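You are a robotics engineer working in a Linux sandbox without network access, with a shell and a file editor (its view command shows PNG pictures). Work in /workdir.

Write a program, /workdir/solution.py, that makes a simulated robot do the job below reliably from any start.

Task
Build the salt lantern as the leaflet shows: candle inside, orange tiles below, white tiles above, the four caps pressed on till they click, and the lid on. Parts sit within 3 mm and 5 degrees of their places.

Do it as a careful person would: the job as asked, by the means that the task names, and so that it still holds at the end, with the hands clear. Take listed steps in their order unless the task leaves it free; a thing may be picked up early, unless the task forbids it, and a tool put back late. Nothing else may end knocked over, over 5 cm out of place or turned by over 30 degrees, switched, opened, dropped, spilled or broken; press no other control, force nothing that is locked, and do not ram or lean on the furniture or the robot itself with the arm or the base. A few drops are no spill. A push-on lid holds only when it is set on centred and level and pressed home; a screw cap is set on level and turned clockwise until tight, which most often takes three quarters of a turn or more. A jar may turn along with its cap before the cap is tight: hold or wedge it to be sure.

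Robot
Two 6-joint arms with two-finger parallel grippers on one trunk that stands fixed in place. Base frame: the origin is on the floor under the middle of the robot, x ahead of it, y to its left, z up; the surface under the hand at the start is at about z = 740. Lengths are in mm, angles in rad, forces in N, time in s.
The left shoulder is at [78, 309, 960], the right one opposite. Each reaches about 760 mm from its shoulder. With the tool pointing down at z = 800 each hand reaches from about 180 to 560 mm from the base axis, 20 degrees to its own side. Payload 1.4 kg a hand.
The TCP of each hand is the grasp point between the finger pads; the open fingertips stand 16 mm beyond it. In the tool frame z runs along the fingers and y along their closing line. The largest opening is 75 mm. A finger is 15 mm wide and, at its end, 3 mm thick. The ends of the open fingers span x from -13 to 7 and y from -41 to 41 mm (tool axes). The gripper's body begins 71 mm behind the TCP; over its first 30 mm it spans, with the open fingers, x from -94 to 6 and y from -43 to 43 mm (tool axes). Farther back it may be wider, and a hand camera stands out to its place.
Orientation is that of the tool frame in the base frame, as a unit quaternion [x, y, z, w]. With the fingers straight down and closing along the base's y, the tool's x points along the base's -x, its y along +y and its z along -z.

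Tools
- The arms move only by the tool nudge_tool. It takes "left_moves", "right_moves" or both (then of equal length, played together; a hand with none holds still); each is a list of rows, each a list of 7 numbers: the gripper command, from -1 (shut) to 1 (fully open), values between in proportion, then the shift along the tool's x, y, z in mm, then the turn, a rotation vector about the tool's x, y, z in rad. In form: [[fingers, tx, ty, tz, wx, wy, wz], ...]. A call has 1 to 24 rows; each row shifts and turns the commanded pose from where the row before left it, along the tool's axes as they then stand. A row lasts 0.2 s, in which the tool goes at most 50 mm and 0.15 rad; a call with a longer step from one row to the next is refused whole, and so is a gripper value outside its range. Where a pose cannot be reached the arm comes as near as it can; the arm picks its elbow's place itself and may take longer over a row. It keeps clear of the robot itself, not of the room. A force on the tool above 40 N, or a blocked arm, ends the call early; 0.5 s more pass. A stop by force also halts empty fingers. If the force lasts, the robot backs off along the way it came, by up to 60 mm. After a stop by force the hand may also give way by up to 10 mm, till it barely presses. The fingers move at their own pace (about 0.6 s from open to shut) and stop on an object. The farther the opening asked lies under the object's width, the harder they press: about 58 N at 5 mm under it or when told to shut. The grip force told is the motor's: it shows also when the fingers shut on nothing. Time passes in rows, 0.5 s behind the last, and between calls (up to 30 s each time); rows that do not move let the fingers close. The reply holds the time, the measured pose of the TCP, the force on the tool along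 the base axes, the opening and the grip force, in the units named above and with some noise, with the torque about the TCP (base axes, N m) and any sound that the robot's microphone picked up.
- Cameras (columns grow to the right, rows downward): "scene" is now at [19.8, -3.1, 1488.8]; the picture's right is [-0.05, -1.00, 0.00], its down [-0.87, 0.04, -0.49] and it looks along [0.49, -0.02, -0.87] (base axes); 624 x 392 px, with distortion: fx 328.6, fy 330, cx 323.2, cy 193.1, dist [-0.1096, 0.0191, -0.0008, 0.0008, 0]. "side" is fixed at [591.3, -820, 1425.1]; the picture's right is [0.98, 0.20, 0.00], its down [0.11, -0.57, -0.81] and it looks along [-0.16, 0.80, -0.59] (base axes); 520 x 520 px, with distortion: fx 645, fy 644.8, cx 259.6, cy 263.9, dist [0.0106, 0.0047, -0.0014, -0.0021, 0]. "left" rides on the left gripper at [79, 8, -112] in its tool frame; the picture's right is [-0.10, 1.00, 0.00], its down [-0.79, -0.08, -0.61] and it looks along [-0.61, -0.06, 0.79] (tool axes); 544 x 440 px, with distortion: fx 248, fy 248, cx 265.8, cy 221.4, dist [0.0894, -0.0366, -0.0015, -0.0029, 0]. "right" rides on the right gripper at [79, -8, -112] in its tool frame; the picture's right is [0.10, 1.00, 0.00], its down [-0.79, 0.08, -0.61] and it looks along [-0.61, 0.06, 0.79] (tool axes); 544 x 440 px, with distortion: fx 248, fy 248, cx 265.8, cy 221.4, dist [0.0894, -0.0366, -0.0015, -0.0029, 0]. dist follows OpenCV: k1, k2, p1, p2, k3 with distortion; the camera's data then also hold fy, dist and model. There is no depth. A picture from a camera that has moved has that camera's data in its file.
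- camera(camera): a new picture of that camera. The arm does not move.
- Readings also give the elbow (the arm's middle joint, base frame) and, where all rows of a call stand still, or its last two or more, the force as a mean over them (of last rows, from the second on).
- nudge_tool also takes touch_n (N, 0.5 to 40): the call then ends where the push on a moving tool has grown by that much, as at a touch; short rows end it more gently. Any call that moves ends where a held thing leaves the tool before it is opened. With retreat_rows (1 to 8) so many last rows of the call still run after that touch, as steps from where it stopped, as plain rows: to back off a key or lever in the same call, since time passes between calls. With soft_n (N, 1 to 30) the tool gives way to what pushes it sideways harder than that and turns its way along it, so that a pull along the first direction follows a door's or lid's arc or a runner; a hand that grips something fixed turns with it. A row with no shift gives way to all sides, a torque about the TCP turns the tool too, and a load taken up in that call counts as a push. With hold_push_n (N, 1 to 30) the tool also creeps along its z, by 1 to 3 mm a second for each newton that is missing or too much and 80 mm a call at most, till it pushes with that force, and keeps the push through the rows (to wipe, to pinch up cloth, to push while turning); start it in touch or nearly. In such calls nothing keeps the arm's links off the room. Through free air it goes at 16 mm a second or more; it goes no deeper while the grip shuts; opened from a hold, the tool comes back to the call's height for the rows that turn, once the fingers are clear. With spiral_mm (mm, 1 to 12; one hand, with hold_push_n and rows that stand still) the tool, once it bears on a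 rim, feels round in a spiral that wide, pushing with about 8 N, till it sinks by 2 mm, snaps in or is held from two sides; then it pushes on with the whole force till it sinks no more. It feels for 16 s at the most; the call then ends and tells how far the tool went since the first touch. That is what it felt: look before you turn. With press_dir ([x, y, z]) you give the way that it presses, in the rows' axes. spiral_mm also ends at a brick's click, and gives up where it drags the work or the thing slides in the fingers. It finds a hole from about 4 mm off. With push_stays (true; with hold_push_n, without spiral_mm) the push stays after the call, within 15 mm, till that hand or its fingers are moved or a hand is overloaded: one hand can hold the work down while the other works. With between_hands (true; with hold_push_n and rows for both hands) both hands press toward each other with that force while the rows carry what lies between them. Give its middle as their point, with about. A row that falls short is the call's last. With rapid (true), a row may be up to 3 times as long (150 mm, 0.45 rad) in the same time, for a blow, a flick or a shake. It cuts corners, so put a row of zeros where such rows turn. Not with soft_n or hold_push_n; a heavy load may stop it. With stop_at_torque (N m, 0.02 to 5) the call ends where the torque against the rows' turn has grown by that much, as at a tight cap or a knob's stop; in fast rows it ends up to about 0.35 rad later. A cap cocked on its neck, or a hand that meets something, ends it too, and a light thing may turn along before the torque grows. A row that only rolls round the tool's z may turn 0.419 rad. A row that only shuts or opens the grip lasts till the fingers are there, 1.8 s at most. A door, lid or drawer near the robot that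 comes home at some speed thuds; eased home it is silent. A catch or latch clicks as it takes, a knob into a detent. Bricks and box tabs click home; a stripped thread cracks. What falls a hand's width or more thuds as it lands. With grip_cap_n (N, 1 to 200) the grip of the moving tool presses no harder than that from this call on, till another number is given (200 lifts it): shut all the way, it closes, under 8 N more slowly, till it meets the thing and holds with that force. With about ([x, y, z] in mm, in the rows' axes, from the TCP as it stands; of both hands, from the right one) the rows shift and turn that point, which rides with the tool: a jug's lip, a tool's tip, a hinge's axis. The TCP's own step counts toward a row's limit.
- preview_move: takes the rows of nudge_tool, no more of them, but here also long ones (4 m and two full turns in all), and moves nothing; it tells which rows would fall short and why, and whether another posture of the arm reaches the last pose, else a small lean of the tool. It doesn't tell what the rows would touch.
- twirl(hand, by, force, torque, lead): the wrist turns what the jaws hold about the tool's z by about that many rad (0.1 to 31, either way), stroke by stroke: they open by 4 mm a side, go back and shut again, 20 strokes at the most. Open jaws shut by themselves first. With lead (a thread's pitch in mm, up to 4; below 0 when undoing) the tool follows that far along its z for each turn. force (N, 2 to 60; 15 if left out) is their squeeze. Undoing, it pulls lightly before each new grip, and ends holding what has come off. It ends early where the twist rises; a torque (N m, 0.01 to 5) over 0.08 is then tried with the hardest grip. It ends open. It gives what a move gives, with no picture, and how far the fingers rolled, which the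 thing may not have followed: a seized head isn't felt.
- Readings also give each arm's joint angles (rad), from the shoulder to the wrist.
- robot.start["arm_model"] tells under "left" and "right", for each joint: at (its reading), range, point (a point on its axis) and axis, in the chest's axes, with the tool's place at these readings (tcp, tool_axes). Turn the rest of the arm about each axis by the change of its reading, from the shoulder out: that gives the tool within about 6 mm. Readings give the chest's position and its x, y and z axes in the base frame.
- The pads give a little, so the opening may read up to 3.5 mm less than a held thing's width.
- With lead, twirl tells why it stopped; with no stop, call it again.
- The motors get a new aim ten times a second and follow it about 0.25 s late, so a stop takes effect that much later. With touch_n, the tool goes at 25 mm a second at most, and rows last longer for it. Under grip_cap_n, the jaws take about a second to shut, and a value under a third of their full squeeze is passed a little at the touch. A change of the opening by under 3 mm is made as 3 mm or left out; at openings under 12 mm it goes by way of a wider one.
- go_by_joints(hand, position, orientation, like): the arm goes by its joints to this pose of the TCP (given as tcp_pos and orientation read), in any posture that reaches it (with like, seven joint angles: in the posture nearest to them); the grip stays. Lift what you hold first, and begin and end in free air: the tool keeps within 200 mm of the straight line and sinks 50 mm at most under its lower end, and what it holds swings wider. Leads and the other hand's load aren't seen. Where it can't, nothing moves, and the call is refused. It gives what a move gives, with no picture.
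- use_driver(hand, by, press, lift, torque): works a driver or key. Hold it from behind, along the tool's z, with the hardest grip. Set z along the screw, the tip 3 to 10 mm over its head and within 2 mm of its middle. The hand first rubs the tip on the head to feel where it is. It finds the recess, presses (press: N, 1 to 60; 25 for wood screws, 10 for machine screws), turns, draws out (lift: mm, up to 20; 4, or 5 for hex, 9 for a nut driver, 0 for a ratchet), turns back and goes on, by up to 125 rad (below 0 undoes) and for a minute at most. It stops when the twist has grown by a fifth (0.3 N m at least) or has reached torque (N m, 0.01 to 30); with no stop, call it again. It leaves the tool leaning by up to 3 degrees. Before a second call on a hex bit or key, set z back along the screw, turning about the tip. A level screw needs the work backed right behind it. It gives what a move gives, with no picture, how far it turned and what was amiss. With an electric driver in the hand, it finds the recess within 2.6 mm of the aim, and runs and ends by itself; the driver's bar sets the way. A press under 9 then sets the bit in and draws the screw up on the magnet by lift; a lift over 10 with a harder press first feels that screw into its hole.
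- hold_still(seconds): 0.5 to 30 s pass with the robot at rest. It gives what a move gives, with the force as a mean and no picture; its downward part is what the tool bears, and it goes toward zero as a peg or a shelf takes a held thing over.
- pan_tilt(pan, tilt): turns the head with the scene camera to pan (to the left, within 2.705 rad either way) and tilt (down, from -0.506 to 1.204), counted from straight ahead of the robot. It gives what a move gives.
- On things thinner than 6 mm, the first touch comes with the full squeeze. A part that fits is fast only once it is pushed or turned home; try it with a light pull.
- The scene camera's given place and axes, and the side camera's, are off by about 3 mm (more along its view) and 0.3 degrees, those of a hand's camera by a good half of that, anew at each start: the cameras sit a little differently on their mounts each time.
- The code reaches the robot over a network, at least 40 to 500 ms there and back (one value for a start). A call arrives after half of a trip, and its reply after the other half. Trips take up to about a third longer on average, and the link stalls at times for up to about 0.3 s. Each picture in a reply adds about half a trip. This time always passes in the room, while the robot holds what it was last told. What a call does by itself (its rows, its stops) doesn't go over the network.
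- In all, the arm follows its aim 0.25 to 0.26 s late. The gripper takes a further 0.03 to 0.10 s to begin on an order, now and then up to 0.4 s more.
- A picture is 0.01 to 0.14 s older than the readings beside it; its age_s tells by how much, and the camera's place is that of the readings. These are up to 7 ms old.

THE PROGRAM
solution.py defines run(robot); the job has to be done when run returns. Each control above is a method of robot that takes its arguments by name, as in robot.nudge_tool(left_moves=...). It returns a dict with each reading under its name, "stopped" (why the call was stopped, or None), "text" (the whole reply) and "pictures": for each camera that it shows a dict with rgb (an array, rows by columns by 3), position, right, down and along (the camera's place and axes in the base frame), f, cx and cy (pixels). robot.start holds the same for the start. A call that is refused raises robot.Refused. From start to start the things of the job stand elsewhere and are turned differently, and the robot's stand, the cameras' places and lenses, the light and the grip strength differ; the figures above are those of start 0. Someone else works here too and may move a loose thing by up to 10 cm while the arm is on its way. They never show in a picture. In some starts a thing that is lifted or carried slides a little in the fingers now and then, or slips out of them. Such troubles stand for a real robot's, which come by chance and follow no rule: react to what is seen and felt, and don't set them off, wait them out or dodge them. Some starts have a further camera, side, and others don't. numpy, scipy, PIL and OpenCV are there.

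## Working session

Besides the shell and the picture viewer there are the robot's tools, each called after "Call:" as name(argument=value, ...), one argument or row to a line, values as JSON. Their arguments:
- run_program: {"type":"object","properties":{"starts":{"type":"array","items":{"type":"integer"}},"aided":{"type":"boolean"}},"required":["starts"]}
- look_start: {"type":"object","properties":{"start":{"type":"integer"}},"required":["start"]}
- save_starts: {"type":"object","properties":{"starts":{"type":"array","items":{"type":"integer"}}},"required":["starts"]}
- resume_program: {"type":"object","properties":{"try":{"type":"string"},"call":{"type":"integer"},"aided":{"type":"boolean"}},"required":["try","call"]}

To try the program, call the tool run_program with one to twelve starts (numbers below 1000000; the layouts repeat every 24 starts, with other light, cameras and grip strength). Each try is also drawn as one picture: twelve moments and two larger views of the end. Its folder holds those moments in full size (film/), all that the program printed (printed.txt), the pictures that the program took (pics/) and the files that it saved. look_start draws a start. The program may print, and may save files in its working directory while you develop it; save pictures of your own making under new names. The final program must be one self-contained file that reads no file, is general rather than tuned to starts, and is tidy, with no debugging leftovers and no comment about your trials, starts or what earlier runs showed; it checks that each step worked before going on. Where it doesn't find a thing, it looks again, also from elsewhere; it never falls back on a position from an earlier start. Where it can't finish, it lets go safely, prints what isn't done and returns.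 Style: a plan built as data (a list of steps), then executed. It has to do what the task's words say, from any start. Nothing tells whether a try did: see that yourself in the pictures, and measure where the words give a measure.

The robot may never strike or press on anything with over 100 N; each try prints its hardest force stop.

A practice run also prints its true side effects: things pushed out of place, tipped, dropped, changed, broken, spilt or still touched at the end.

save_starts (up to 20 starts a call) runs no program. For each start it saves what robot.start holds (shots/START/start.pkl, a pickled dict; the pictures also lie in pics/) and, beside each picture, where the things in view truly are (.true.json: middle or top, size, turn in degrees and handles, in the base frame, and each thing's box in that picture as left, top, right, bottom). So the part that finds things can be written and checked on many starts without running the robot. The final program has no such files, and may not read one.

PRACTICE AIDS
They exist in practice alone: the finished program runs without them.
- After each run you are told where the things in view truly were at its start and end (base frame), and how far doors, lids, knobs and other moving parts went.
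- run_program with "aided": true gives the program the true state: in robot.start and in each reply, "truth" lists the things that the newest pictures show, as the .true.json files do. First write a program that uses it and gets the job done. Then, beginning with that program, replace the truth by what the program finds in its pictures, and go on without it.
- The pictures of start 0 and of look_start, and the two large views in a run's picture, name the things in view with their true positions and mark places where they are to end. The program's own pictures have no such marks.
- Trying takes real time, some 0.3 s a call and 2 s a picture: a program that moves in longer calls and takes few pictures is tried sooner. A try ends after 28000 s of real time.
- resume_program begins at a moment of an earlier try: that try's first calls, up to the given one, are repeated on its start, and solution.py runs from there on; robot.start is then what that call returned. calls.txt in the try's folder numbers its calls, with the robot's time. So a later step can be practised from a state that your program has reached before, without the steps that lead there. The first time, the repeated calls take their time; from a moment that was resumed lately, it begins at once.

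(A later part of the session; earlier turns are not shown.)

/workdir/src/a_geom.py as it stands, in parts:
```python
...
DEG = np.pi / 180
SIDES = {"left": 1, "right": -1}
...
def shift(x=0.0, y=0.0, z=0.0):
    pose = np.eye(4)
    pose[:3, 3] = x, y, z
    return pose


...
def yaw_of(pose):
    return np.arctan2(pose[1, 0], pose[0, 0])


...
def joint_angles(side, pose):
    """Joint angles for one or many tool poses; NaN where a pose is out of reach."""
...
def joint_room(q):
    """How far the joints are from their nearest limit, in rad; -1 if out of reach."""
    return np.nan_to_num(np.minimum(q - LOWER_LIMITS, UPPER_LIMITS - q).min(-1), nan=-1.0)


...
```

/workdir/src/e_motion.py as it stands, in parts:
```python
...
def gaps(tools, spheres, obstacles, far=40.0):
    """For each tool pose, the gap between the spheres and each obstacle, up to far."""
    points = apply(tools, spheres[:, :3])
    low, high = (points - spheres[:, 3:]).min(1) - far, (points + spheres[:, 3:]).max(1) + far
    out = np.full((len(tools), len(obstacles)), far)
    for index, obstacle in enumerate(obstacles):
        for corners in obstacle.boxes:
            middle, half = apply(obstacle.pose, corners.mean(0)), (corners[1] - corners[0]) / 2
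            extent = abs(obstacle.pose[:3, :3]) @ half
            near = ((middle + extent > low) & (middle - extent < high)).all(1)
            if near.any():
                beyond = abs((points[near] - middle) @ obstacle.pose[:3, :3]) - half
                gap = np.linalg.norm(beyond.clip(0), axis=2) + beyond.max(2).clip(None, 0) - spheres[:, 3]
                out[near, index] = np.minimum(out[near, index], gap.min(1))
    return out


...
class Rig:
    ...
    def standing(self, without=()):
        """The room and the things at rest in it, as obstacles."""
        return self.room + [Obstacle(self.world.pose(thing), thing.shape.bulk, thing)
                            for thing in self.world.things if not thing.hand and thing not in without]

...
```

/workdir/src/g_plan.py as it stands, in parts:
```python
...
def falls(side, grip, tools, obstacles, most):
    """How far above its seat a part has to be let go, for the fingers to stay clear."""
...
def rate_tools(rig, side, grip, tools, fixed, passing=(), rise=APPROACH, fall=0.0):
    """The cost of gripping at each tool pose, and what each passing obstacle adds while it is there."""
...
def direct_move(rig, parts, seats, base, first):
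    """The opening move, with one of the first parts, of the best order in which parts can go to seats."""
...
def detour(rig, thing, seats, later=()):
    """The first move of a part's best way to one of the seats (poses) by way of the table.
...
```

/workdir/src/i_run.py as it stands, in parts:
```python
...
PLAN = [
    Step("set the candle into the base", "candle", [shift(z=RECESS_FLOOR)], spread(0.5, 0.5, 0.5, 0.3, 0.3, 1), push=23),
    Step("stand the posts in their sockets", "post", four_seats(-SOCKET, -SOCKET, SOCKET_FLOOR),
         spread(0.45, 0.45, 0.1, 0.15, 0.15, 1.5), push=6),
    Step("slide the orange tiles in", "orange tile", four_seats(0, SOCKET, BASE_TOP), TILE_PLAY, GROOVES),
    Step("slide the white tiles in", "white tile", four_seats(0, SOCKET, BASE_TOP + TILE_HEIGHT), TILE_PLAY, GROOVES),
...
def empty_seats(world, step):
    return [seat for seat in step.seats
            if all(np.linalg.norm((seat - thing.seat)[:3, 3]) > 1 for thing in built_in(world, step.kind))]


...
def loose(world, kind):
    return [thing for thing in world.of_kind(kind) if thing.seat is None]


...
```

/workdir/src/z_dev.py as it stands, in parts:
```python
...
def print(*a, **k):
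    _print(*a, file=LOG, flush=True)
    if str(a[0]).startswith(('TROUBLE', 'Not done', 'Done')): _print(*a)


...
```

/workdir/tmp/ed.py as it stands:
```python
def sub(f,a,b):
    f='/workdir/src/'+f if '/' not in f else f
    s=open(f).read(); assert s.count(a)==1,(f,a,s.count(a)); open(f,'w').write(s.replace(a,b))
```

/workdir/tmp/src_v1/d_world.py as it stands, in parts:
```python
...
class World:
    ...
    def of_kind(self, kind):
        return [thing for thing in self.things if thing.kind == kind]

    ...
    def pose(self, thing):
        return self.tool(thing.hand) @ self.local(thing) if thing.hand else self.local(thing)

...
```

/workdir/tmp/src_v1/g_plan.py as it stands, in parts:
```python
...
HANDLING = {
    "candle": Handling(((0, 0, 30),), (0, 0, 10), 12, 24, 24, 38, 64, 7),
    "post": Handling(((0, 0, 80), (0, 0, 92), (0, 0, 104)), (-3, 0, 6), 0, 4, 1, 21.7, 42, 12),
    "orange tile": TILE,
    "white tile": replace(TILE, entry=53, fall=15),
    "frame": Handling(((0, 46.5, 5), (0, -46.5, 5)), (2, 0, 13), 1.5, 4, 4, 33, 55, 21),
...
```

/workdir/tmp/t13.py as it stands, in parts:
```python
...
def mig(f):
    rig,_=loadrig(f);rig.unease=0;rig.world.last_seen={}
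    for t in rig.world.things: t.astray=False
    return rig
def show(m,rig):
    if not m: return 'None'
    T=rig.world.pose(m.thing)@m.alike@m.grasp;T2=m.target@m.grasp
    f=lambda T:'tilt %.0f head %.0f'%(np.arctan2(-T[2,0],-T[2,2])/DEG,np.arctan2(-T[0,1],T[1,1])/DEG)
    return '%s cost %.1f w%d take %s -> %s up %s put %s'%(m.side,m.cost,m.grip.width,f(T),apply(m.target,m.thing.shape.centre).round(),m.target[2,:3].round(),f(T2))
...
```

```bash
cd /workdir && cat src/i_run.py src/z_dev.py tmp/exp7.py tmp/t13.py tmp/go.sh tmp/lib.py tmp/ld.py
```

```text
# ---------------------------------------------------------------- the plan

@dataclass(eq=False)
class Step:
    """Parts of one kind go into their seats, which are given in the base's axes."""
    task: str
    kind: str
    seats: list
    play: np.ndarray            # how loosely a part sits there
    guides: tuple = (None, (), 0)   # the kind of part that guides it in, at which of its points, and at how many
    push: float = 0.0           # the most that it is pressed home with, in N
    click: bool = False


def four_seats(x, y, z):
    return [turn(Z, quarter * np.pi / 2) @ shift(x, y, z) for quarter in range(4)]


GROOVES = ("post", ((8.4, 0, POST_LENGTH), (0, 8.4, POST_LENGTH)), 2)
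PINS = ("post", ((-2, -2, PIN_TOP),))
TILE_PLAY = spread(0.6, 0.6, 0.1, 0.7, 0.1, 0.6)
PLAN = [
    Step("set the candle into the base", "candle", [shift(z=RECESS_FLOOR)], spread(0.5, 0.5, 0.5, 0.3, 0.3, 1), push=23),
    Step("stand the posts in their sockets", "post", four_seats(-SOCKET, -SOCKET, SOCKET_FLOOR),
         spread(0.45, 0.45, 0.1, 0.15, 0.15, 1.5), push=6),
    Step("slide the orange tiles in", "orange tile", four_seats(0, SOCKET, BASE_TOP), TILE_PLAY, GROOVES),
    Step("slide the white tiles in", "white tile", four_seats(0, SOCKET, BASE_TOP + TILE_HEIGHT), TILE_PLAY, GROOVES),
    Step("lay the frame on the pins", "frame", [shift(z=FRAME_SEAT)], spread(0.8, 0.8, 0.1, 0.1, 0.1, 0.8), PINS + (4,)),
    Step("press the caps on", "cap", four_seats(PIN, PIN, FRAME_TOP), spread(0.8, 0.8, 0.2, 0.3, 0.3, 1), PINS + (1,),
         push=37, click=True),
    Step("put the lid on", "lid", [shift(z=FRAME_TOP - PLUG_HEIGHT)], spread(0.9, 0.9, 0.1, 0.1, 0.1, 1.2),
         ("frame", ((30, 0, FRAME_HEIGHT), (-30, 0, FRAME_HEIGHT)), 2), push=11),
]
PLAY = {step.kind: step.play for step in PLAN}


def built_in(world, kind):
    return [thing for thing in world.of_kind(kind) if thing.seat is not None]


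def empty_seats(world, step):
    return [seat for seat in step.seats
            if all(np.linalg.norm((seat - thing.seat)[:3, 3]) > 1 for thing in built_in(world, step.kind))]


def true_seat(world, step, seat):
    """Where a seat is in the room, given where the parts that guide into it really stand."""
    base, (kind, points, count) = world.pose(world.of_kind("base")[0]), step.guides
    if not kind:
        return base @ seat
    pairs = [(apply(inverse(seat) @ thing.seat, point), apply(inverse(base @ seat) @ world.pose(thing), point))
             for thing in built_in(world, kind) for point in points]
    pairs.sort(key=lambda pair: np.linalg.norm(pair[0][:2]))
    meant, found = (np.array(side)[:, :2] @ (1, 1j) for side in zip(*pairs[:count]))
    offset = (found - meant).mean()
    return base @ seat @ spot(offset.real, offset.imag, 0, np.angle(np.vdot(meant, found - found.mean())) * (count > 1))


def reseat(world):
    """Forgets where within their play the built-in parts stood, since a touch may have moved them."""
    for thing in world.things:
        if thing.seat is not None:
            world.put(thing, thing.seat, PLAY[thing.kind], world.of_kind("base")[0])


def loose(world, kind):
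    return [thing for thing in world.of_kind(kind) if thing.seat is None]


def set_aside(rig, move):
    carry = Carry(rig, move, lambda: move.target)
    carry.take()
    carry.lay()


def build_in(rig, step, move):
    """Takes a part to its seat."""
    world = rig.world
    carry = Carry(rig, move, lambda: true_seat(world, step, move.target))
    carry.take()
    carry.insert()
    if step.push:
        carry.press(step.push, step.click)
    carry.release()
    move.thing.seat, move.thing.astray = move.target, False
    reseat(world)
    view = rig.look(move.side, but=[move.thing])
    world.fit_moved(view, move.thing, spread(1, 1, 3, 1, 1, 1), jumps=[shift(z=up) for up in (0, 7, 14, 24)], doubt=3)


def advance(rig, step):
    """Makes one move toward the end of a step; a part that lies astray goes first."""
    world, parts, seats = rig.world, loose(rig.world, step.kind), empty_seats(rig.world, step)
    base = world.pose(world.of_kind("base")[0])
    for first in ([part for part in parts if part.astray], parts):
        move = first and direct_move(rig, parts, seats, base, first)
        if move:
            return build_in(rig, step, move)
        for part in first:
            move = detour(rig, part, base @ np.array(seats))
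            if move:
                return set_aside(rig, move)
    raise Trouble(f"no {step.kind} is within reach")


def make_way(rig):
    """Moves aside the caps and the lid, where the lantern would stand in the way of taking them."""
    world = rig.world
    base = world.pose(world.of_kind("base")[0])
    lantern = [Obstacle(base, np.array([box(65, 65, 0, FRAME_TOP + 17)]))]
    built_by_then = [thing for step in PLAN[:-2] for thing in world.of_kind(step.kind)]
    for step in PLAN[-2:]:
        for thing in loose(world, step.kind):
            later = rig.standing(without=built_by_then + loose(world, step.kind)) + lantern
            if rate_grasps(rig, step.kind, world.pose(thing), later)[0].min() > 12:
                move = detour(rig, thing, base @ np.array(step.seats), lantern)
                if move:
                    set_aside(rig, move)


def run(robot):
    rig = Rig(robot)
    survey(rig)
    make_way(rig)
    for step in PLAN:
        while empty_seats(rig.world, step):
            advance(rig, step)


# ================================================================ DEV ONLY
import pickle, time, os, traceback, sys
np.set_printoptions(precision=2, suppress=True, linewidth=220)
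DEV = SimpleNamespace(calls=0, n=0, log=[], truth=None, t0=time.time())


def dev_draw(w, v, label=''):
    im = np.ascontiguousarray((255 * (v.rgb[..., ::-1] / 255.) ** .75).astype(np.uint8))
    if w.things:
        s = w.samples(v, w.things)
        if len(s.owner):
            o, c = v.nearest_edges(s.pixels, s.normals, 2)
            for u, a, b, sh in zip(s.pixels, o, c, s.sharp):
                x, y = np.round(u).astype(int)
                im[y, x] = (255, 255, 0) if not sh else (0, 255, 0) if abs(a) < .8 and b > .15 else (0, 0, 255)
    cv2.putText(im, label, (4, 14), 0, 0.5, (0, 255, 255), 1)
    return im


class DevRobot:
    def __init__(s, robot):
        s.r, s.start, s.Refused = robot, robot.start, robot.Refused

    def __getattr__(s, name):
        def call(**kw):
            dev_flush()
            r = getattr(s.r, name)(**kw)
            DEV.calls += 1
            if name == 'camera':
                DEV.truth = r.get('truth'); dev_truth()
            ex = [l for l in r['text'].split('\n') if not l.startswith(('left_', 'right_', 'chest', 'head', 'clock', 'taken', 'truth')) and 'joints allow' not in l]
            if ex or r['stopped']:
                print('   !!', r['stopped'], ex)
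            return r
        return call


DEV.known = []
def dev_truth():
    ts = DEV.truth['things'] if isinstance(DEV.truth, dict) else DEV.truth or []
    json.dump(ts, open('t%03d.json' % DEV.n, 'w'))


import json
LOG = open('log.txt', 'w') if os.path.basename(os.path.dirname(os.getcwd())) == 'runs' else sys.stdout
_print = print
def print(*a, **k):
    _print(*a, file=LOG, flush=True)
    if str(a[0]).startswith(('TROUBLE', 'Not done', 'Done')): _print(*a)


def dev_flush():
    if getattr(DEV, 'view', None):
        (w, v, n), DEV.view = DEV.view, None
        cv2.imwrite('v%03d_%s.jpg' % (n, v.name), dev_draw(w, v, '%d call %d' % (n, DEV.calls)), [1, 92])


_picture = Rig.picture
def picture(self, name, fingers=False):
    DEV.n += 1
    dev_flush(); state = dev_dumps((self.world, self.room))
    v = _picture(self, name, fingers)
    open('w%03d_%03d_%s.pkl' % (DEV.n, DEV.calls, name), 'wb').write(state)
    DEV.view = self.world, v, DEV.n
    return v
Rig.picture = picture

_look = Rig.look
def look(self, name, but=(), fingers=False):
    w = self.world
    t0 = w.tool(name) if name in SIDES else None
    v = _look(self, name, but, fingers)
    e = w.tool(name)[:3, 3] - t0[:3, 3] if name in SIDES else ''
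    print('    v%d' % DEV.n, name, 'ok' if v.placed else 'UNPLACED', e, ' '.join('%s%.2f' % (t.kind[:3], t.fit) for t in w.things if t.seen > 15 and t.fit < .6))
    return v
Rig.look = look


def dev_save(rig, name, extra=None):
    state = {k: v for k, v in rig.__dict__.items() if k != 'robot'}
    open(name, 'wb').write(dev_dumps((state, extra, DEV.calls, DEV.n)))


class DevPickler(pickle.Pickler):
    def reducer_override(self, obj):
        if isinstance(obj, Shape):
            for k, v in SHAPES.items():
                if v is obj: return eval, ('__import__("builtins").DEVNS["SHAPES"]["%s"]' % k,)
        if isinstance(obj, type) and obj.__name__ in globals() and globals()[obj.__name__] is obj and obj.__module__ not in ('types',) and not obj.__module__.startswith(('numpy', 'scipy')):
            return eval, ('__import__("builtins").DEVNS["%s"]' % obj.__name__,)
        return NotImplemented


def dev_dumps(x):
    import io
    f = io.BytesIO(); DevPickler(f).dump(x); return f.getvalue()

import builtins
builtins.DEVNS = globals()


def fm(v):
    return '[' + ' '.join('%.1f' % a for a in np.r_[v[:3], np.array(v[3:]) / DEG]) + ']'


def dev_wrap(owner, name, after=None, before=None):
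    old = getattr(owner, name) if not isinstance(owner, dict) else owner[name]
    def new(*a, **k):
        pre = before(*a, **k) if before else None
        r = old(*a, **k)
        if after: after(r, pre, *a, **k)
        return r
    owner.__setitem__(name, new) if isinstance(owner, dict) else setattr(owner, name, new)

def _fm(r, pre, w, view, thing, *a, **k):
    d = to_vector(inverse(pre) @ w.local(thing))
    tr = [t for t in (DEV.truth['things'] if isinstance(DEV.truth, dict) else DEV.truth or []) if thing.kind.split()[-1] in t['name']]
    c = apply(w.pose(thing), thing.shape.centre); tt = ''
    if tr:
        t = min(tr, key=lambda t: np.linalg.norm(t['centre'] - c))
        if np.linalg.norm(t['centre'] - c) < 40: tt = 'TRUE %s tilt %s/%.1f' % (fm(t['centre'] - c), t['tilt'], lean_of(w.pose(thing)) / DEG)
    st = DEV.trials[0]
    if r is not False and st: tt += ' was %.1f:%.1f' % (st.ayes, st.noes)
    print('      %s%s %s fit %.2f/%d (%s) d%s' % (thing.kind, '(held)' if thing.hand else '', {None: 'LOST', False: 'steady', True: 'MOVED'}[r], thing.fit, thing.seen, DEV.votes, fm(d)), tt)
dev_wrap(World, 'fit_moved', _fm, lambda w, view, thing, *a, **k: (setattr(DEV, 'trials', []), w.local(thing))[1])
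DEV.trials = []
dev_wrap(World, 'trial_fit', lambda r, *a: DEV.trials.append(r) if len(DEV.trials) < 3 else 0)

dev_wrap(World, 'note_fit', lambda r, pre, w, t: setattr(DEV, 'votes', '%.1f:%.1f s%.1f' % (t.ayes, t.noes, t.surprise)))
def _creep(r, pre, rig, side, pose, rows, force=(0, 0, 0), calm=True):
    t = rig.world.tool(side); f = getattr(DEV, 'fitting', None)
    print('    c%d creep err' % DEV.calls, fm(t[:3, 3] - pose[:3, 3]), 'miss ' + fm(f.miss()) if f and f.thing.hand else '', 'F', fm(rig.reply[side + '_ft_force']), force if any(force) else '')
dev_wrap(Rig, 'creep', _creep)
dev_wrap(Rig, 'grip', lambda r, pre, rig, side, o, *a: print('    c%d grip %d -> %.1f, tool moved' % (DEV.calls, o, r), fm(rig.world.tool(side)[:3, 3] - pre)), lambda rig, side, *a: rig.world.tool(side)[:3, 3])
dev_wrap(Fitting, '__init__', lambda r, pre, f, *a: setattr(DEV, 'fitting', f))
def _take(rig, move, thing):
    DEV.fitting = None
    print('== take', thing.kind, fm(rig.world.pose(thing)[:3, 3]), move.side, 'tilt %.0f yaw %.0f cost %.1f' % (np.arccos(-move.grasp[2, 2]) / DEG, move.yaw / DEG, move.cost), 'pinch', fm(move.pinch[:3, 3]), 't=%.0f' % rig.reply['clock'])
dev_wrap(globals(), 'take', None, _take)
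def _save(rig, step):
    dev_flush(); dev_save(rig, 's%03d.pkl' % DEV.calls); print('## state at call', DEV.calls, step.kind)
dev_wrap(globals(), 'build_in', None, _save)


def dev_rig(robot):
    import json
    cfg = json.load(open('/workdir/tmp/dev.json'))
    DEV.cfg = cfg
    if robot.start['clock'] < 1:
        rig = Rig(DevRobot(robot)); survey(rig); return rig
    st, extra, DEV.calls, DEV.n = pickle.load(open(cfg['resume'], 'rb'))
    rig = Rig.__new__(Rig); rig.__dict__.update(st); rig.robot = DevRobot(robot)
    return rig
def run(robot):
    try:
        rig=dev_rig(robot);n=0;w=rig.world
        for step in PLAN:
            for _ in range(len(empty_seats(w,step))):
                if n>=DEV.cfg['parts']: break
                n+=1
                try: build_in(rig,step)
                except Trouble as e:
                    print('TROUBLE',step.kind,'call',DEV.calls,str(e)[:70])
                    dev_save(rig,'x%03d.pkl'%DEV.calls)
                    for h in SIDES:
                        t=w.held(h)
                        if t:
                            if w.arms[h].width>3: raise
                            w.forget(t);rig.grip(h,40);rig.look(h)
                    for h in SIDES: rig.park(h)
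                    rig.picture('scene')
        _save(rig,step)
        for h in SIDES: rig.park(h)
        rig.picture('scene')
    except Exception: print(traceback.format_exc());print('TROUBLE end')
    dev_flush()
from ld import *
def mig(f):
    rig,_=loadrig(f);rig.unease=0;rig.world.last_seen={}
    for t in rig.world.things: t.astray=False
    return rig
def show(m,rig):
    if not m: return 'None'
    T=rig.world.pose(m.thing)@m.alike@m.grasp;T2=m.target@m.grasp
    f=lambda T:'tilt %.0f head %.0f'%(np.arctan2(-T[2,0],-T[2,2])/DEG,np.arctan2(-T[0,1],T[1,1])/DEG)
    return '%s cost %.1f w%d take %s -> %s up %s put %s'%(m.side,m.cost,m.grip.width,f(T),apply(m.target,m.thing.shape.centre).round(),m.target[2,:3].round(),f(T2))
if __name__=='__main__':
  for f,si in(('runs/015_start3/x488.pkl',5),('runs/015_start2/x228.pkl',2)):
    rig=mig(f);w=rig.world;step=PLAN[si];base=w.pose(w.of_kind('base')[0])
    w0,v=mkview(f.split('/')[1],1);rig.room=survey_room(w,v) if 0 else rig.room
    if si==5: rig.room[3]=Obstacle(spot(634,-9,740)@LEAFLET_LEAN,np.array([box(40,216,0,303,36)]),'leaflet')
    parts=loose(w,step.kind);t=time.time();print(show(direct_move(rig,parts,empty_seats(w,step),base,parts),rig),time.time()-t)
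  # fallen parts
  for f,si in(('runs/015_start9/s019.pkl',0),('runs/015_start9/s019.pkl',1),('runs/015_start2/x228.pkl',3),('runs/015_start3/x488.pkl',5)):
   for yaw in (0,170):
    rig=mig(f);w=rig.world;step=PLAN[si];base=w.pose(w.of_kind('base')[0]);th=loose(w,step.kind)[0]
    w.put(th,on_table(th.kind,spot(300,-120 if si else -20,760,yaw*DEG)@(turn(X,1.5) if si==3 else turn(Y,1.5))),ON_TABLE);print(th.kind,yaw)
    for i in range(4):
        t=time.time();m=direct_move(rig,[th],empty_seats(w,step),base,[th])
        if m: print('  direct',show(m,rig),'%.1fs'%(time.time()-t));break
        m=detour(rig,th,base@np.array(empty_seats(w,step)));print('  detour',show(m,rig),'%.1fs'%(time.time()-t))
        if not m: break
        w.put(th,m.target,ON_TABLE)
#!/bin/bash
# go.sh parts [resume.pkl]
cd /workdir; echo "{\"parts\":$1,\"resume\":\"/workdir/runs/$2\"}" > tmp/dev.json; cat src/[a-z]_*.py tmp/exp7.py > solution.py; python3 -B -c "import solution"
import sys,pickle,time,json,glob
sys.path.insert(0,'/workdir/tmp')
import types
sol=types.ModuleType('sol');sys.modules['sol']=sol
exec(compile(''.join(open(f).read() for f in sorted(glob.glob('/workdir/src/[a-y]_*.py'))),'sol','exec'),sol.__dict__)
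globals().update({k:v for k,v in sol.__dict__.items() if not k.startswith('__')})
from mont import mont
np.set_printoptions(precision=2,suppress=True,linewidth=190)
def rpose(r,h):
    T=shift(*r[h+'_tcp_pos']);T[:3,:3]=Rotation.from_quat(r[h+'_orientation']).as_matrix();return T
def sense(w,r):
    for h in SIDES: w.arms[h].q=joint_angles(h,rpose(r,h));w.arms[h].width=r[h+'_gripper_width']
def newworld(S):
    w=World();sense(w,S)
    for h in SIDES: w.arms[h].given_mount=inverse(rpose(S,h))@View(h,S['pictures'][h]).given
    return w
def draw(w,v,sc=1,label=''):
    im=cv2.resize((255*(v.rgb[...,::-1]/255.)**.75).astype(np.uint8),None,fx=sc,fy=sc,interpolation=cv2.INTER_CUBIC)
    for c in cv2.findContours(cv2.resize(v.clear,None,fx=sc,fy=sc,interpolation=0),cv2.RETR_LIST,cv2.CHAIN_APPROX_NONE)[0]: cv2.polylines(im,[c],True,(255,0,255),1)
    if w.things:
        s=w.samples(v,w.things)
        if len(s.owner):
            o,c=v.nearest_edges(s.pixels,s.normals,2)
            for u,a,b,sh in zip(s.pixels,o,c,s.sharp):
                x,y=np.round((u+.5)*sc-.5).astype(int);im[y,x]=(255,255,0) if not sh else (0,255,0) if abs(a)<.8 and b>.15 else (0,0,255)
    cv2.putText(im,label,(4,14),0,0.5,(0,255,255),1)
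    return im
sol.DEV=types.SimpleNamespace();import builtins;builtins.DEVNS=sol.__dict__
def loadrig(f):
    st,extra,calls,n=pickle.load(open(f,'rb'));r=Rig.__new__(Rig);r.__dict__.update(st);return r,extra
from lib import *
from PIL import Image
def loadview(run,n):
    f=glob.glob('/workdir/runs/%s/w%03d_*.pkl'%(run,n))[0];cam=f[:-4].split('_')[-1]
    w,room=pickle.load(open(f,'rb'))
    ps=sorted([p for p in glob.glob('/workdir/runs/%s/pics/*.png'%run) if not p.split('/')[-1].startswith('000')],key=lambda p:int(p.split('/')[-1].split('_')[0]))
    p=ps[n-1];assert cam in p,(p,cam)
    j=json.load(open(p[:-4]+'.json'));j['rgb']=np.array(Image.open(p).convert('RGB'))
    return w,room,cam,j
def mkview(run,n):
    w,room,cam,j=loadview(run,n);v=w.view(cam,j);w.blank_robot(v);return w,v
def truth(run,n): return json.load(open('/workdir/runs/%s/t%03d.json'%(run,n)))
def crop(w,v,t,sc,half=70,ov=True):
    c=v.project(apply(inverse(w.camera(v))@w.pose(t),t.shape.centre))*sc
    im=draw(w,v,sc) if ov else cv2.resize((255*(v.rgb[...,::-1]/255.)**.75).astype(np.uint8),None,fx=sc,fy=sc,interpolation=cv2.INTER_CUBIC)
    return cv2.getRectSubPix(im,(int(2*half*sc),int(1.4*half*sc)),tuple(map(float,c)))
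```

```bash
cd /workdir/tmp && python3 - <<'E'
from ed import sub
sub('e_motion.py',"np.full((len(tools), len(obstacles)), far)","np.full((len(tools), len(obstacles)), float(far))")
E
cat > t14.py <<'E'
from t13 import *
rig=mig('runs/015_start2/x228.pkl');w=rig.world;step=PLAN[2];base=w.pose(w.of_kind('base')[0])
print(base[:3,3],[ (s[:3,3]) for s in empty_seats(w,step)],len(loose(w,step.kind)))
seat=base@empty_seats(w,step)[0];H=HANDLING[step.kind]
fixed=rig.standing(without=loose(w,step.kind))
for side in SIDES:
  for a in range(4):
    for g in range(len(H.grips)):
        if H.grips[g] is not TILE_GRIPS[0]: continue
        T=seat@H.grasps[a,g]
        tilt=np.arctan2(-T[2,0],-T[2,2])/DEG
        if not 0<tilt<80 or T[2,3]<seat[2,3]+30 or abs(T[0,1])>.5: continue
        q=joint_angles(side,np.array([T,shift(z=130)@T]))-w.x[w.arms[side].offset]
        f=falls(side,H.grips[g],T[None],fixed,120)
        c=rate_tools(rig,side,H.grips[g],T[None].copy(),fixed,(),130,72)[0]
        print(side,a,g,'tilt %.0f'%tilt,T[:3,3],joint_room(q),q[:,2],f,c)
E
cd ..; python3 tmp/t14.py | head -100
```

```text
[ 523.4  -103.66  739.99] [array([47., -0., 27.])] 1
```

```bash
cd /workdir && sed -i 's/ or abs(T\[0,1\])>.5//' tmp/t14.py && python3 tmp/t14.py | awk '$0 !~ /\[-1\. -1\.\]/' | head -90
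```

```text
[ 523.4  -103.66  739.99] [array([47., -0., 27.])] 1
left 0 18 tilt 60 [570.57 -84.69 817.53] [ 0.28 -1.  ] [0.52  nan] [75.] [1000.]
left 0 19 tilt 65 [570.57 -84.24 816.67] [ 0.49 -1.  ] [0.73  nan] [81.] [1000.]
left 0 38 tilt 60 [570.57 -84.69 810.53] [ 0.29 -1.  ] [0.53  nan] [84.] [1000.]
left 0 39 tilt 65 [570.58 -84.24 809.67] [ 0.5 -1. ] [0.74  nan] [87.] [1000.]
left 0 58 tilt 60 [570.45 -94.69 817.52] [ 0.14 -1.  ] [0.38  nan] [69.] [1000.]
left 0 59 tilt 65 [570.46 -94.24 816.67] [ 0.43 -1.  ] [0.67  nan] [75.] [1000.]
left 0 78 tilt 60 [570.46 -94.69 810.52] [ 0.16 -1.  ] [0.4 nan] [75.] [1000.]
left 0 79 tilt 65 [570.46 -94.24 809.67] [ 0.44 -1.  ] [0.68  nan] [81.] [1000.]
left 0 99 tilt 65 [ 570.34 -104.24  816.67] [ 0.36 -1.  ] [0.6 nan] [69.] [1000.]
left 0 119 tilt 65 [ 570.35 -104.24  809.67] [ 0.36 -1.  ] [0.6 nan] [75.] [1000.]
right 1 11 tilt 25 [ 570.17 -118.86  821.99] [ 0.29 -1.  ] [0.53  nan] [39.] [1000.]
right 1 12 tilt 30 [ 570.16 -119.71  821.55] [ 0.43 -1.  ] [0.68  nan] [45.] [1000.]
right 1 13 tilt 35 [ 570.15 -120.52  821.03] [ 0.5 -1. ] [0.78  nan] [54.] [1000.]
right 1 14 tilt 40 [ 570.15 -121.28  820.45] [ 0.57 -1.  ] [0.85  nan] [60.] [1000.]
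right 1 15 tilt 45 [ 570.14 -121.99  819.8 ] [ 0.62 -1.  ] [0.91  nan] [63.] [1000.]
right 1 16 tilt 50 [ 570.13 -122.64  819.09] [ 0.67 -1.  ] [0.96  nan] [66.] [1000.]
right 1 17 tilt 55 [ 570.12 -123.22  818.33] [0.58 0.13] [1.   0.37] [72.] [1000.]
right 1 18 tilt 60 [ 570.12 -123.74  817.52] [0.49 0.27] [1.04 0.59] [78.] [18.82]
right 1 19 tilt 65 [ 570.11 -124.18  816.67] [0.4  0.36] [1.06 0.7 ] [81.] [17.59]
right 1 31 tilt 25 [ 570.18 -118.86  814.99] [ 0.33 -1.  ] [0.57  nan] [45.] [1000.]
right 1 32 tilt 30 [ 570.17 -119.71  814.55] [ 0.46 -1.  ] [0.7 nan] [54.] [1000.]
right 1 33 tilt 35 [ 570.16 -120.52  814.03] [ 0.53 -1.  ] [0.8 nan] [63.] [1000.]
right 1 34 tilt 40 [ 570.15 -121.28  813.45] [ 0.59 -1.  ] [0.87  nan] [66.] [1000.]
right 1 35 tilt 45 [ 570.14 -121.99  812.8 ] [ 0.64 -1.  ] [0.93  nan] [72.] [1000.]
right 1 36 tilt 50 [ 570.14 -122.64  812.09] [ 0.67 -1.  ] [0.98  nan] [75.] [1000.]
right 1 37 tilt 55 [ 570.13 -123.22  811.33] [0.58 0.21] [1.01 0.5 ] [81.] [1000.]
right 1 38 tilt 60 [ 570.12 -123.74  810.52] [0.49 0.31] [1.04 0.64] [84.] [18.15]
right 1 39 tilt 65 [ 570.12 -124.18  809.67] [0.4  0.39] [1.07 0.74] [87.] [17.26]
right 1 51 tilt 25 [ 570.29 -108.86  821.99] [ 0.2 -1. ] [0.44  nan] [21.] [1000.]
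right 1 52 tilt 30 [ 570.28 -109.71  821.55] [ 0.4 -1. ] [0.64  nan] [30.] [1000.]
right 1 53 tilt 35 [ 570.27 -110.52  821.03] [ 0.51 -1.  ] [0.75  nan] [42.] [1000.]
right 1 54 tilt 40 [ 570.26 -111.28  820.45] [ 0.57 -1.  ] [0.84  nan] [45.] [1000.]
right 1 55 tilt 45 [ 570.25 -111.99  819.8 ] [ 0.63 -1.  ] [0.91  nan] [57.] [1000.]
right 1 56 tilt 50 [ 570.25 -112.64  819.09] [ 0.68 -1.  ] [0.96  nan] [60.] [1000.]
right 1 57 tilt 55 [ 570.24 -113.22  818.33] [0.59 0.17] [1.01 0.41] [66.] [1000.]
right 1 58 tilt 60 [ 570.23 -113.74  817.52] [0.5  0.32] [1.05 0.62] [69.] [16.83]
right 1 59 tilt 65 [ 570.23 -114.18  816.67] [0.41 0.41] [1.08 0.74] [75.] [16.77]
right 1 71 tilt 25 [ 570.29 -108.86  814.99] [ 0.25 -1.  ] [0.49  nan] [27.] [1000.]
right 1 72 tilt 30 [ 570.28 -109.71  814.55] [ 0.42 -1.  ] [0.66  nan] [39.] [1000.]
right 1 73 tilt 35 [ 570.27 -110.52  814.03] [ 0.53 -1.  ] [0.77  nan] [48.] [1000.]
right 1 74 tilt 40 [ 570.26 -111.28  813.45] [ 0.6 -1. ] [0.86  nan] [54.] [1000.]
right 1 75 tilt 45 [ 570.26 -111.99  812.8 ] [ 0.66 -1.  ] [0.92  nan] [63.] [1000.]
right 1 76 tilt 50 [ 570.25 -112.64  812.09] [ 0.68 -1.  ] [0.97  nan] [69.] [1000.]
right 1 77 tilt 55 [ 570.24 -113.22  811.33] [0.59 0.25] [1.02 0.51] [72.] [1000.]
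right 1 78 tilt 60 [ 570.24 -113.74  810.52] [0.5  0.36] [1.05 0.67] [78.] [17.48]
right 1 79 tilt 65 [ 570.23 -114.18  809.67] [0.41 0.41] [1.09 0.78] [81.] [17.04]
right 1 92 tilt 30 [570.39 -99.71 821.55] [ 0.35 -1.  ] [0.59  nan] [15.] [1000.]
right 1 93 tilt 35 [ 570.38 -100.52  821.03] [ 0.48 -1.  ] [0.72  nan] [30.] [1000.]
right 1 94 tilt 40 [ 570.37 -101.28  820.45] [ 0.58 -1.  ] [0.82  nan] [39.] [1000.]
right 1 95 tilt 45 [ 570.37 -101.99  819.8 ] [ 0.65 -1.  ] [0.9 nan] [45.] [1000.]
right 1 96 tilt 50 [ 570.36 -102.64  819.09] [ 0.68 -1.  ] [0.96  nan] [54.] [1000.]
right 1 97 tilt 55 [ 570.35 -103.22  818.33] [0.59 0.18] [1.01 0.42] [60.] [1000.]
right 1 98 tilt 60 [ 570.35 -103.74  817.52] [0.5  0.36] [1.06 0.64] [63.] [14.4]
right 1 99 tilt 65 [ 570.34 -104.18  816.67] [0.41 0.41] [1.1  0.76] [69.] [15.23]
right 1 111 tilt 25 [570.41 -98.86 814.99] [ 0.12 -1.  ] [0.36  nan] [15.] [1000.]
right 1 112 tilt 30 [570.4  -99.71 814.55] [ 0.38 -1.  ] [0.62  nan] [24.] [1000.]
right 1 113 tilt 35 [ 570.39 -100.52  814.03] [ 0.5 -1. ] [0.74  nan] [36.] [1000.]
right 1 114 tilt 40 [ 570.38 -101.28  813.45] [ 0.6 -1. ] [0.84  nan] [48.] [1000.]
right 1 115 tilt 45 [ 570.37 -101.99  812.8 ] [ 0.67 -1.  ] [0.91  nan] [51.] [1000.]
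right 1 116 tilt 50 [ 570.36 -102.64  812.09] [ 0.68 -1.  ] [0.97  nan] [60.] [1000.]
right 1 117 tilt 55 [ 570.36 -103.22  811.33] [0.59 0.28] [1.02 0.52] [66.] [1000.]
right 1 118 tilt 60 [ 570.35 -103.74  810.52] [0.5 0.4] [1.06 0.69] [72.] [16.38]
right 1 119 tilt 65 [ 570.35 -104.18  809.67] [0.41 0.41] [1.1 0.8] [78.] [16.67]
```

```bash
cd /workdir && ls runs/015_start2/s*.pkl && cat > tmp/t14.py <<'E'
from t13 import *
import sys
for f in sorted(glob.glob('runs/015_start2/s*.pkl'))[4:]+['runs/015_start2/x228.pkl']:
  rig=mig(f);w=rig.world;step=PLAN[2];base=w.pose(w.of_kind('base')[0])
  parts=loose(w,step.kind);seats=empty_seats(w,step)
  if not parts: continue
  print(f,[w.pose(p)[:2,3].round() for p in parts],yaw_of(w.pose(parts[0]))/DEG)
  t=time.time();print(show(direct_move(rig,parts,seats,base,parts),rig),time.time()-t)
t=time.time();m=detour(rig,parts[0],base@np.array(seats));print(show(m,rig),time.time()-t)
E
python3 tmp/t14.py; python3 tmp/t13.py
```

```text
runs/015_start2/s019.pkl
runs/015_start2/s044.pkl
runs/015_start2/s067.pkl
runs/015_start2/s101.pkl
runs/015_start2/s127.pkl
runs/015_start2/s150.pkl
runs/015_start2/s176.pkl
runs/015_start2/s201.pkl
runs/015_start2/s228.pkl
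runs/015_start2/s230.pkl
runs/015_start2/s257.pkl
runs/015_start2/s296.pkl
runs/015_start2/s321.pkl
runs/015_start2/s342.pkl
runs/015_start2/s369.pkl
runs/015_start2/s397.pkl
runs/015_start2/s428.pkl
runs/015_start2/s456.pkl
runs/015_start2/s486.pkl
runs/015_start2/s514.pkl
runs/015_start2/s127.pkl [array([ 432., -330.]), array([ 444., -251.]), array([ 545., -387.]), array([ 557., -308.])] -8.646327470956486
right cost 2.8 w7 take tilt 30 head -9 -> [ 0. 47. 53.] up [0. 0. 1.] put tilt 30 head -0 3.2416768074035645
runs/015_start2/s150.pkl [array([ 432., -330.]), array([ 444., -251.]), array([ 545., -388.]), array([ 557., -308.])] -8.660173535121752
right cost 3.5 w7 take tilt 30 head -9 -> [ 0. 47. 53.] up [0. 0. 1.] put tilt 30 head -0 3.197211742401123
runs/015_start2/s176.pkl [array([ 440., -254.]), array([ 541., -391.]), array([ 553., -312.])] -8.59063494083899
right cost 17.4 w7 take tilt 60 head -9 -> [47. -0. 53.] up [0. 0. 1.] put tilt 60 head 90 2.4073097705841064
runs/015_start2/s201.pkl [array([ 539., -392.]), array([ 551., -313.])] -9.1075173879985
right cost 2.8 w7 take tilt 25 head -9 -> [ -0. -47.  53.] up [0. 0. 1.] put tilt 25 head -0 1.1229722499847412
runs/015_start2/s228.pkl [array([ 550., -314.])] -9.082650963862578
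None 0.3671717643737793
runs/015_start2/s230.pkl [array([ 550., -314.])] -9.082650963862578
None 0.368868350982666
runs/015_start2/s257.pkl [array([ 549., -314.])] -9.116699287432887
None 0.385723352432251
runs/015_start2/s296.pkl [array([ 549., -314.])] -9.115848175290864
right cost 22.2 w7 take tilt 55 head -9 -> [47. -0. 53.] up [0. 0. 1.] put tilt 55 head 90 0.4148411750793457
runs/015_start2/s321.pkl [array([ 549., -314.])] -9.036039429558539
right cost 21.5 w7 take tilt 55 head -9 -> [47. -0. 53.] up [0. 0. 1.] put tilt 55 head 90 0.4030592441558838
runs/015_start2/s342.pkl [array([ 549., -314.])] -9.071234180742254
right cost 20.7 w7 take tilt 55 head -9 -> [47. -0. 53.] up [0. 0. 1.] put tilt 55 head 90 0.4086933135986328
runs/015_start2/s369.pkl [array([ 549., -315.])] -9.117666003493861
None 0.5063016414642334
runs/015_start2/s397.pkl [array([ 548., -315.])] -9.16481279138692
None 0.4829370975494385
runs/015_start2/s428.pkl [array([ 548., -315.])] -9.170619643143404
None 0.5055532455444336
runs/015_start2/s456.pkl [array([ 548., -315.])] -9.111891102039433
None 0.5346505641937256
runs/015_start2/s486.pkl [array([ 548., -315.])] -9.108574291290804
None 0.5045809745788574
runs/015_start2/s514.pkl [array([ 548., -315.])] -9.101653561868458
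None 0.6316616535186768
runs/015_start2/x228.pkl [array([ 550., -314.])] -9.082650963862578
None 0.37221264839172363
right cost 19.6 w7 take tilt 30 head -9 -> [240. 220. 766.] up [0. 0. 1.] put tilt 30 head 90 4.243258953094482
right cost 5.3 w18 take tilt 40 head -15 -> [ 49. -49. 152.] up [0. 0. 1.] put tilt 40 head -0 0.3511512279510498
None 0.3688015937805176
candle 0
  direct right cost 11.9 w38 take tilt -25 head -0 -> [ 0.  0. 50.] up [0. 0. 1.] put tilt 65 head 15 0.4s
candle 170
  detour left cost 12.5 w38 take tilt 0 head -10 -> [340. 380. 759.] up [ 1. -0.  0.] put tilt 0 head -90 6.1s
  direct left cost 5.5 w38 take tilt -30 head 90 -> [ 0.  0. 50.] up [0. 0. 1.] put tilt 60 head 15 0.3s
post 0
  direct right cost 7.6 w21 take tilt -20 head -0 -> [-47. -47.  84.] up [0. 0. 1.] put tilt 70 head -0 0.8s
post 170
  detour left cost 16.3 w21 take tilt 0 head -10 -> [240. 280. 751.] up [-1. -0.  0.] put tilt 0 head -90 9.5s
  direct left cost 6.6 w21 take tilt -20 head 90 -> [-47. -47.  84.] up [0. 0. 1.] put tilt 70 head -0 0.7s
white tile 0
  detour left cost 32.6 w52 take tilt 35 head -0 -> [360. 380. 744.] up [0. 1. 0.] put tilt 35 head 90 5.4s
  detour left cost 18.8 w52 take tilt -25 head -90 -> [520. 380. 780.] up [1. 0. 0.] put tilt 65 head -0 5.6s
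  direct left cost 7.0 w7 take tilt -30 head -90 -> [  0.  47. 105.] up [0. 0. 1.] put tilt 60 head -0 0.9s
white tile 170
  detour None 5.8s
cap 0
  detour right cost 18.3 w18 take tilt 40 head -0 -> [340. 160. 749.] up [1. 0. 0.] put tilt 40 head 60 8.3s
  direct left cost 9.0 w18 take tilt -25 head 60 -> [ 49. -49. 152.] up [0. 0. 1.] put tilt 65 head -90 0.4s
cap 170
  detour right cost 21.1 w18 take tilt 40 head -10 -> [240. 120. 749.] up [1. 0. 0.] put tilt 40 head 90 8.5s
  direct left cost 9.0 w18 take tilt -25 head -90 -> [ 49. -49. 152.] up [0. 0. 1.] put tilt 65 head -90 0.4s
```

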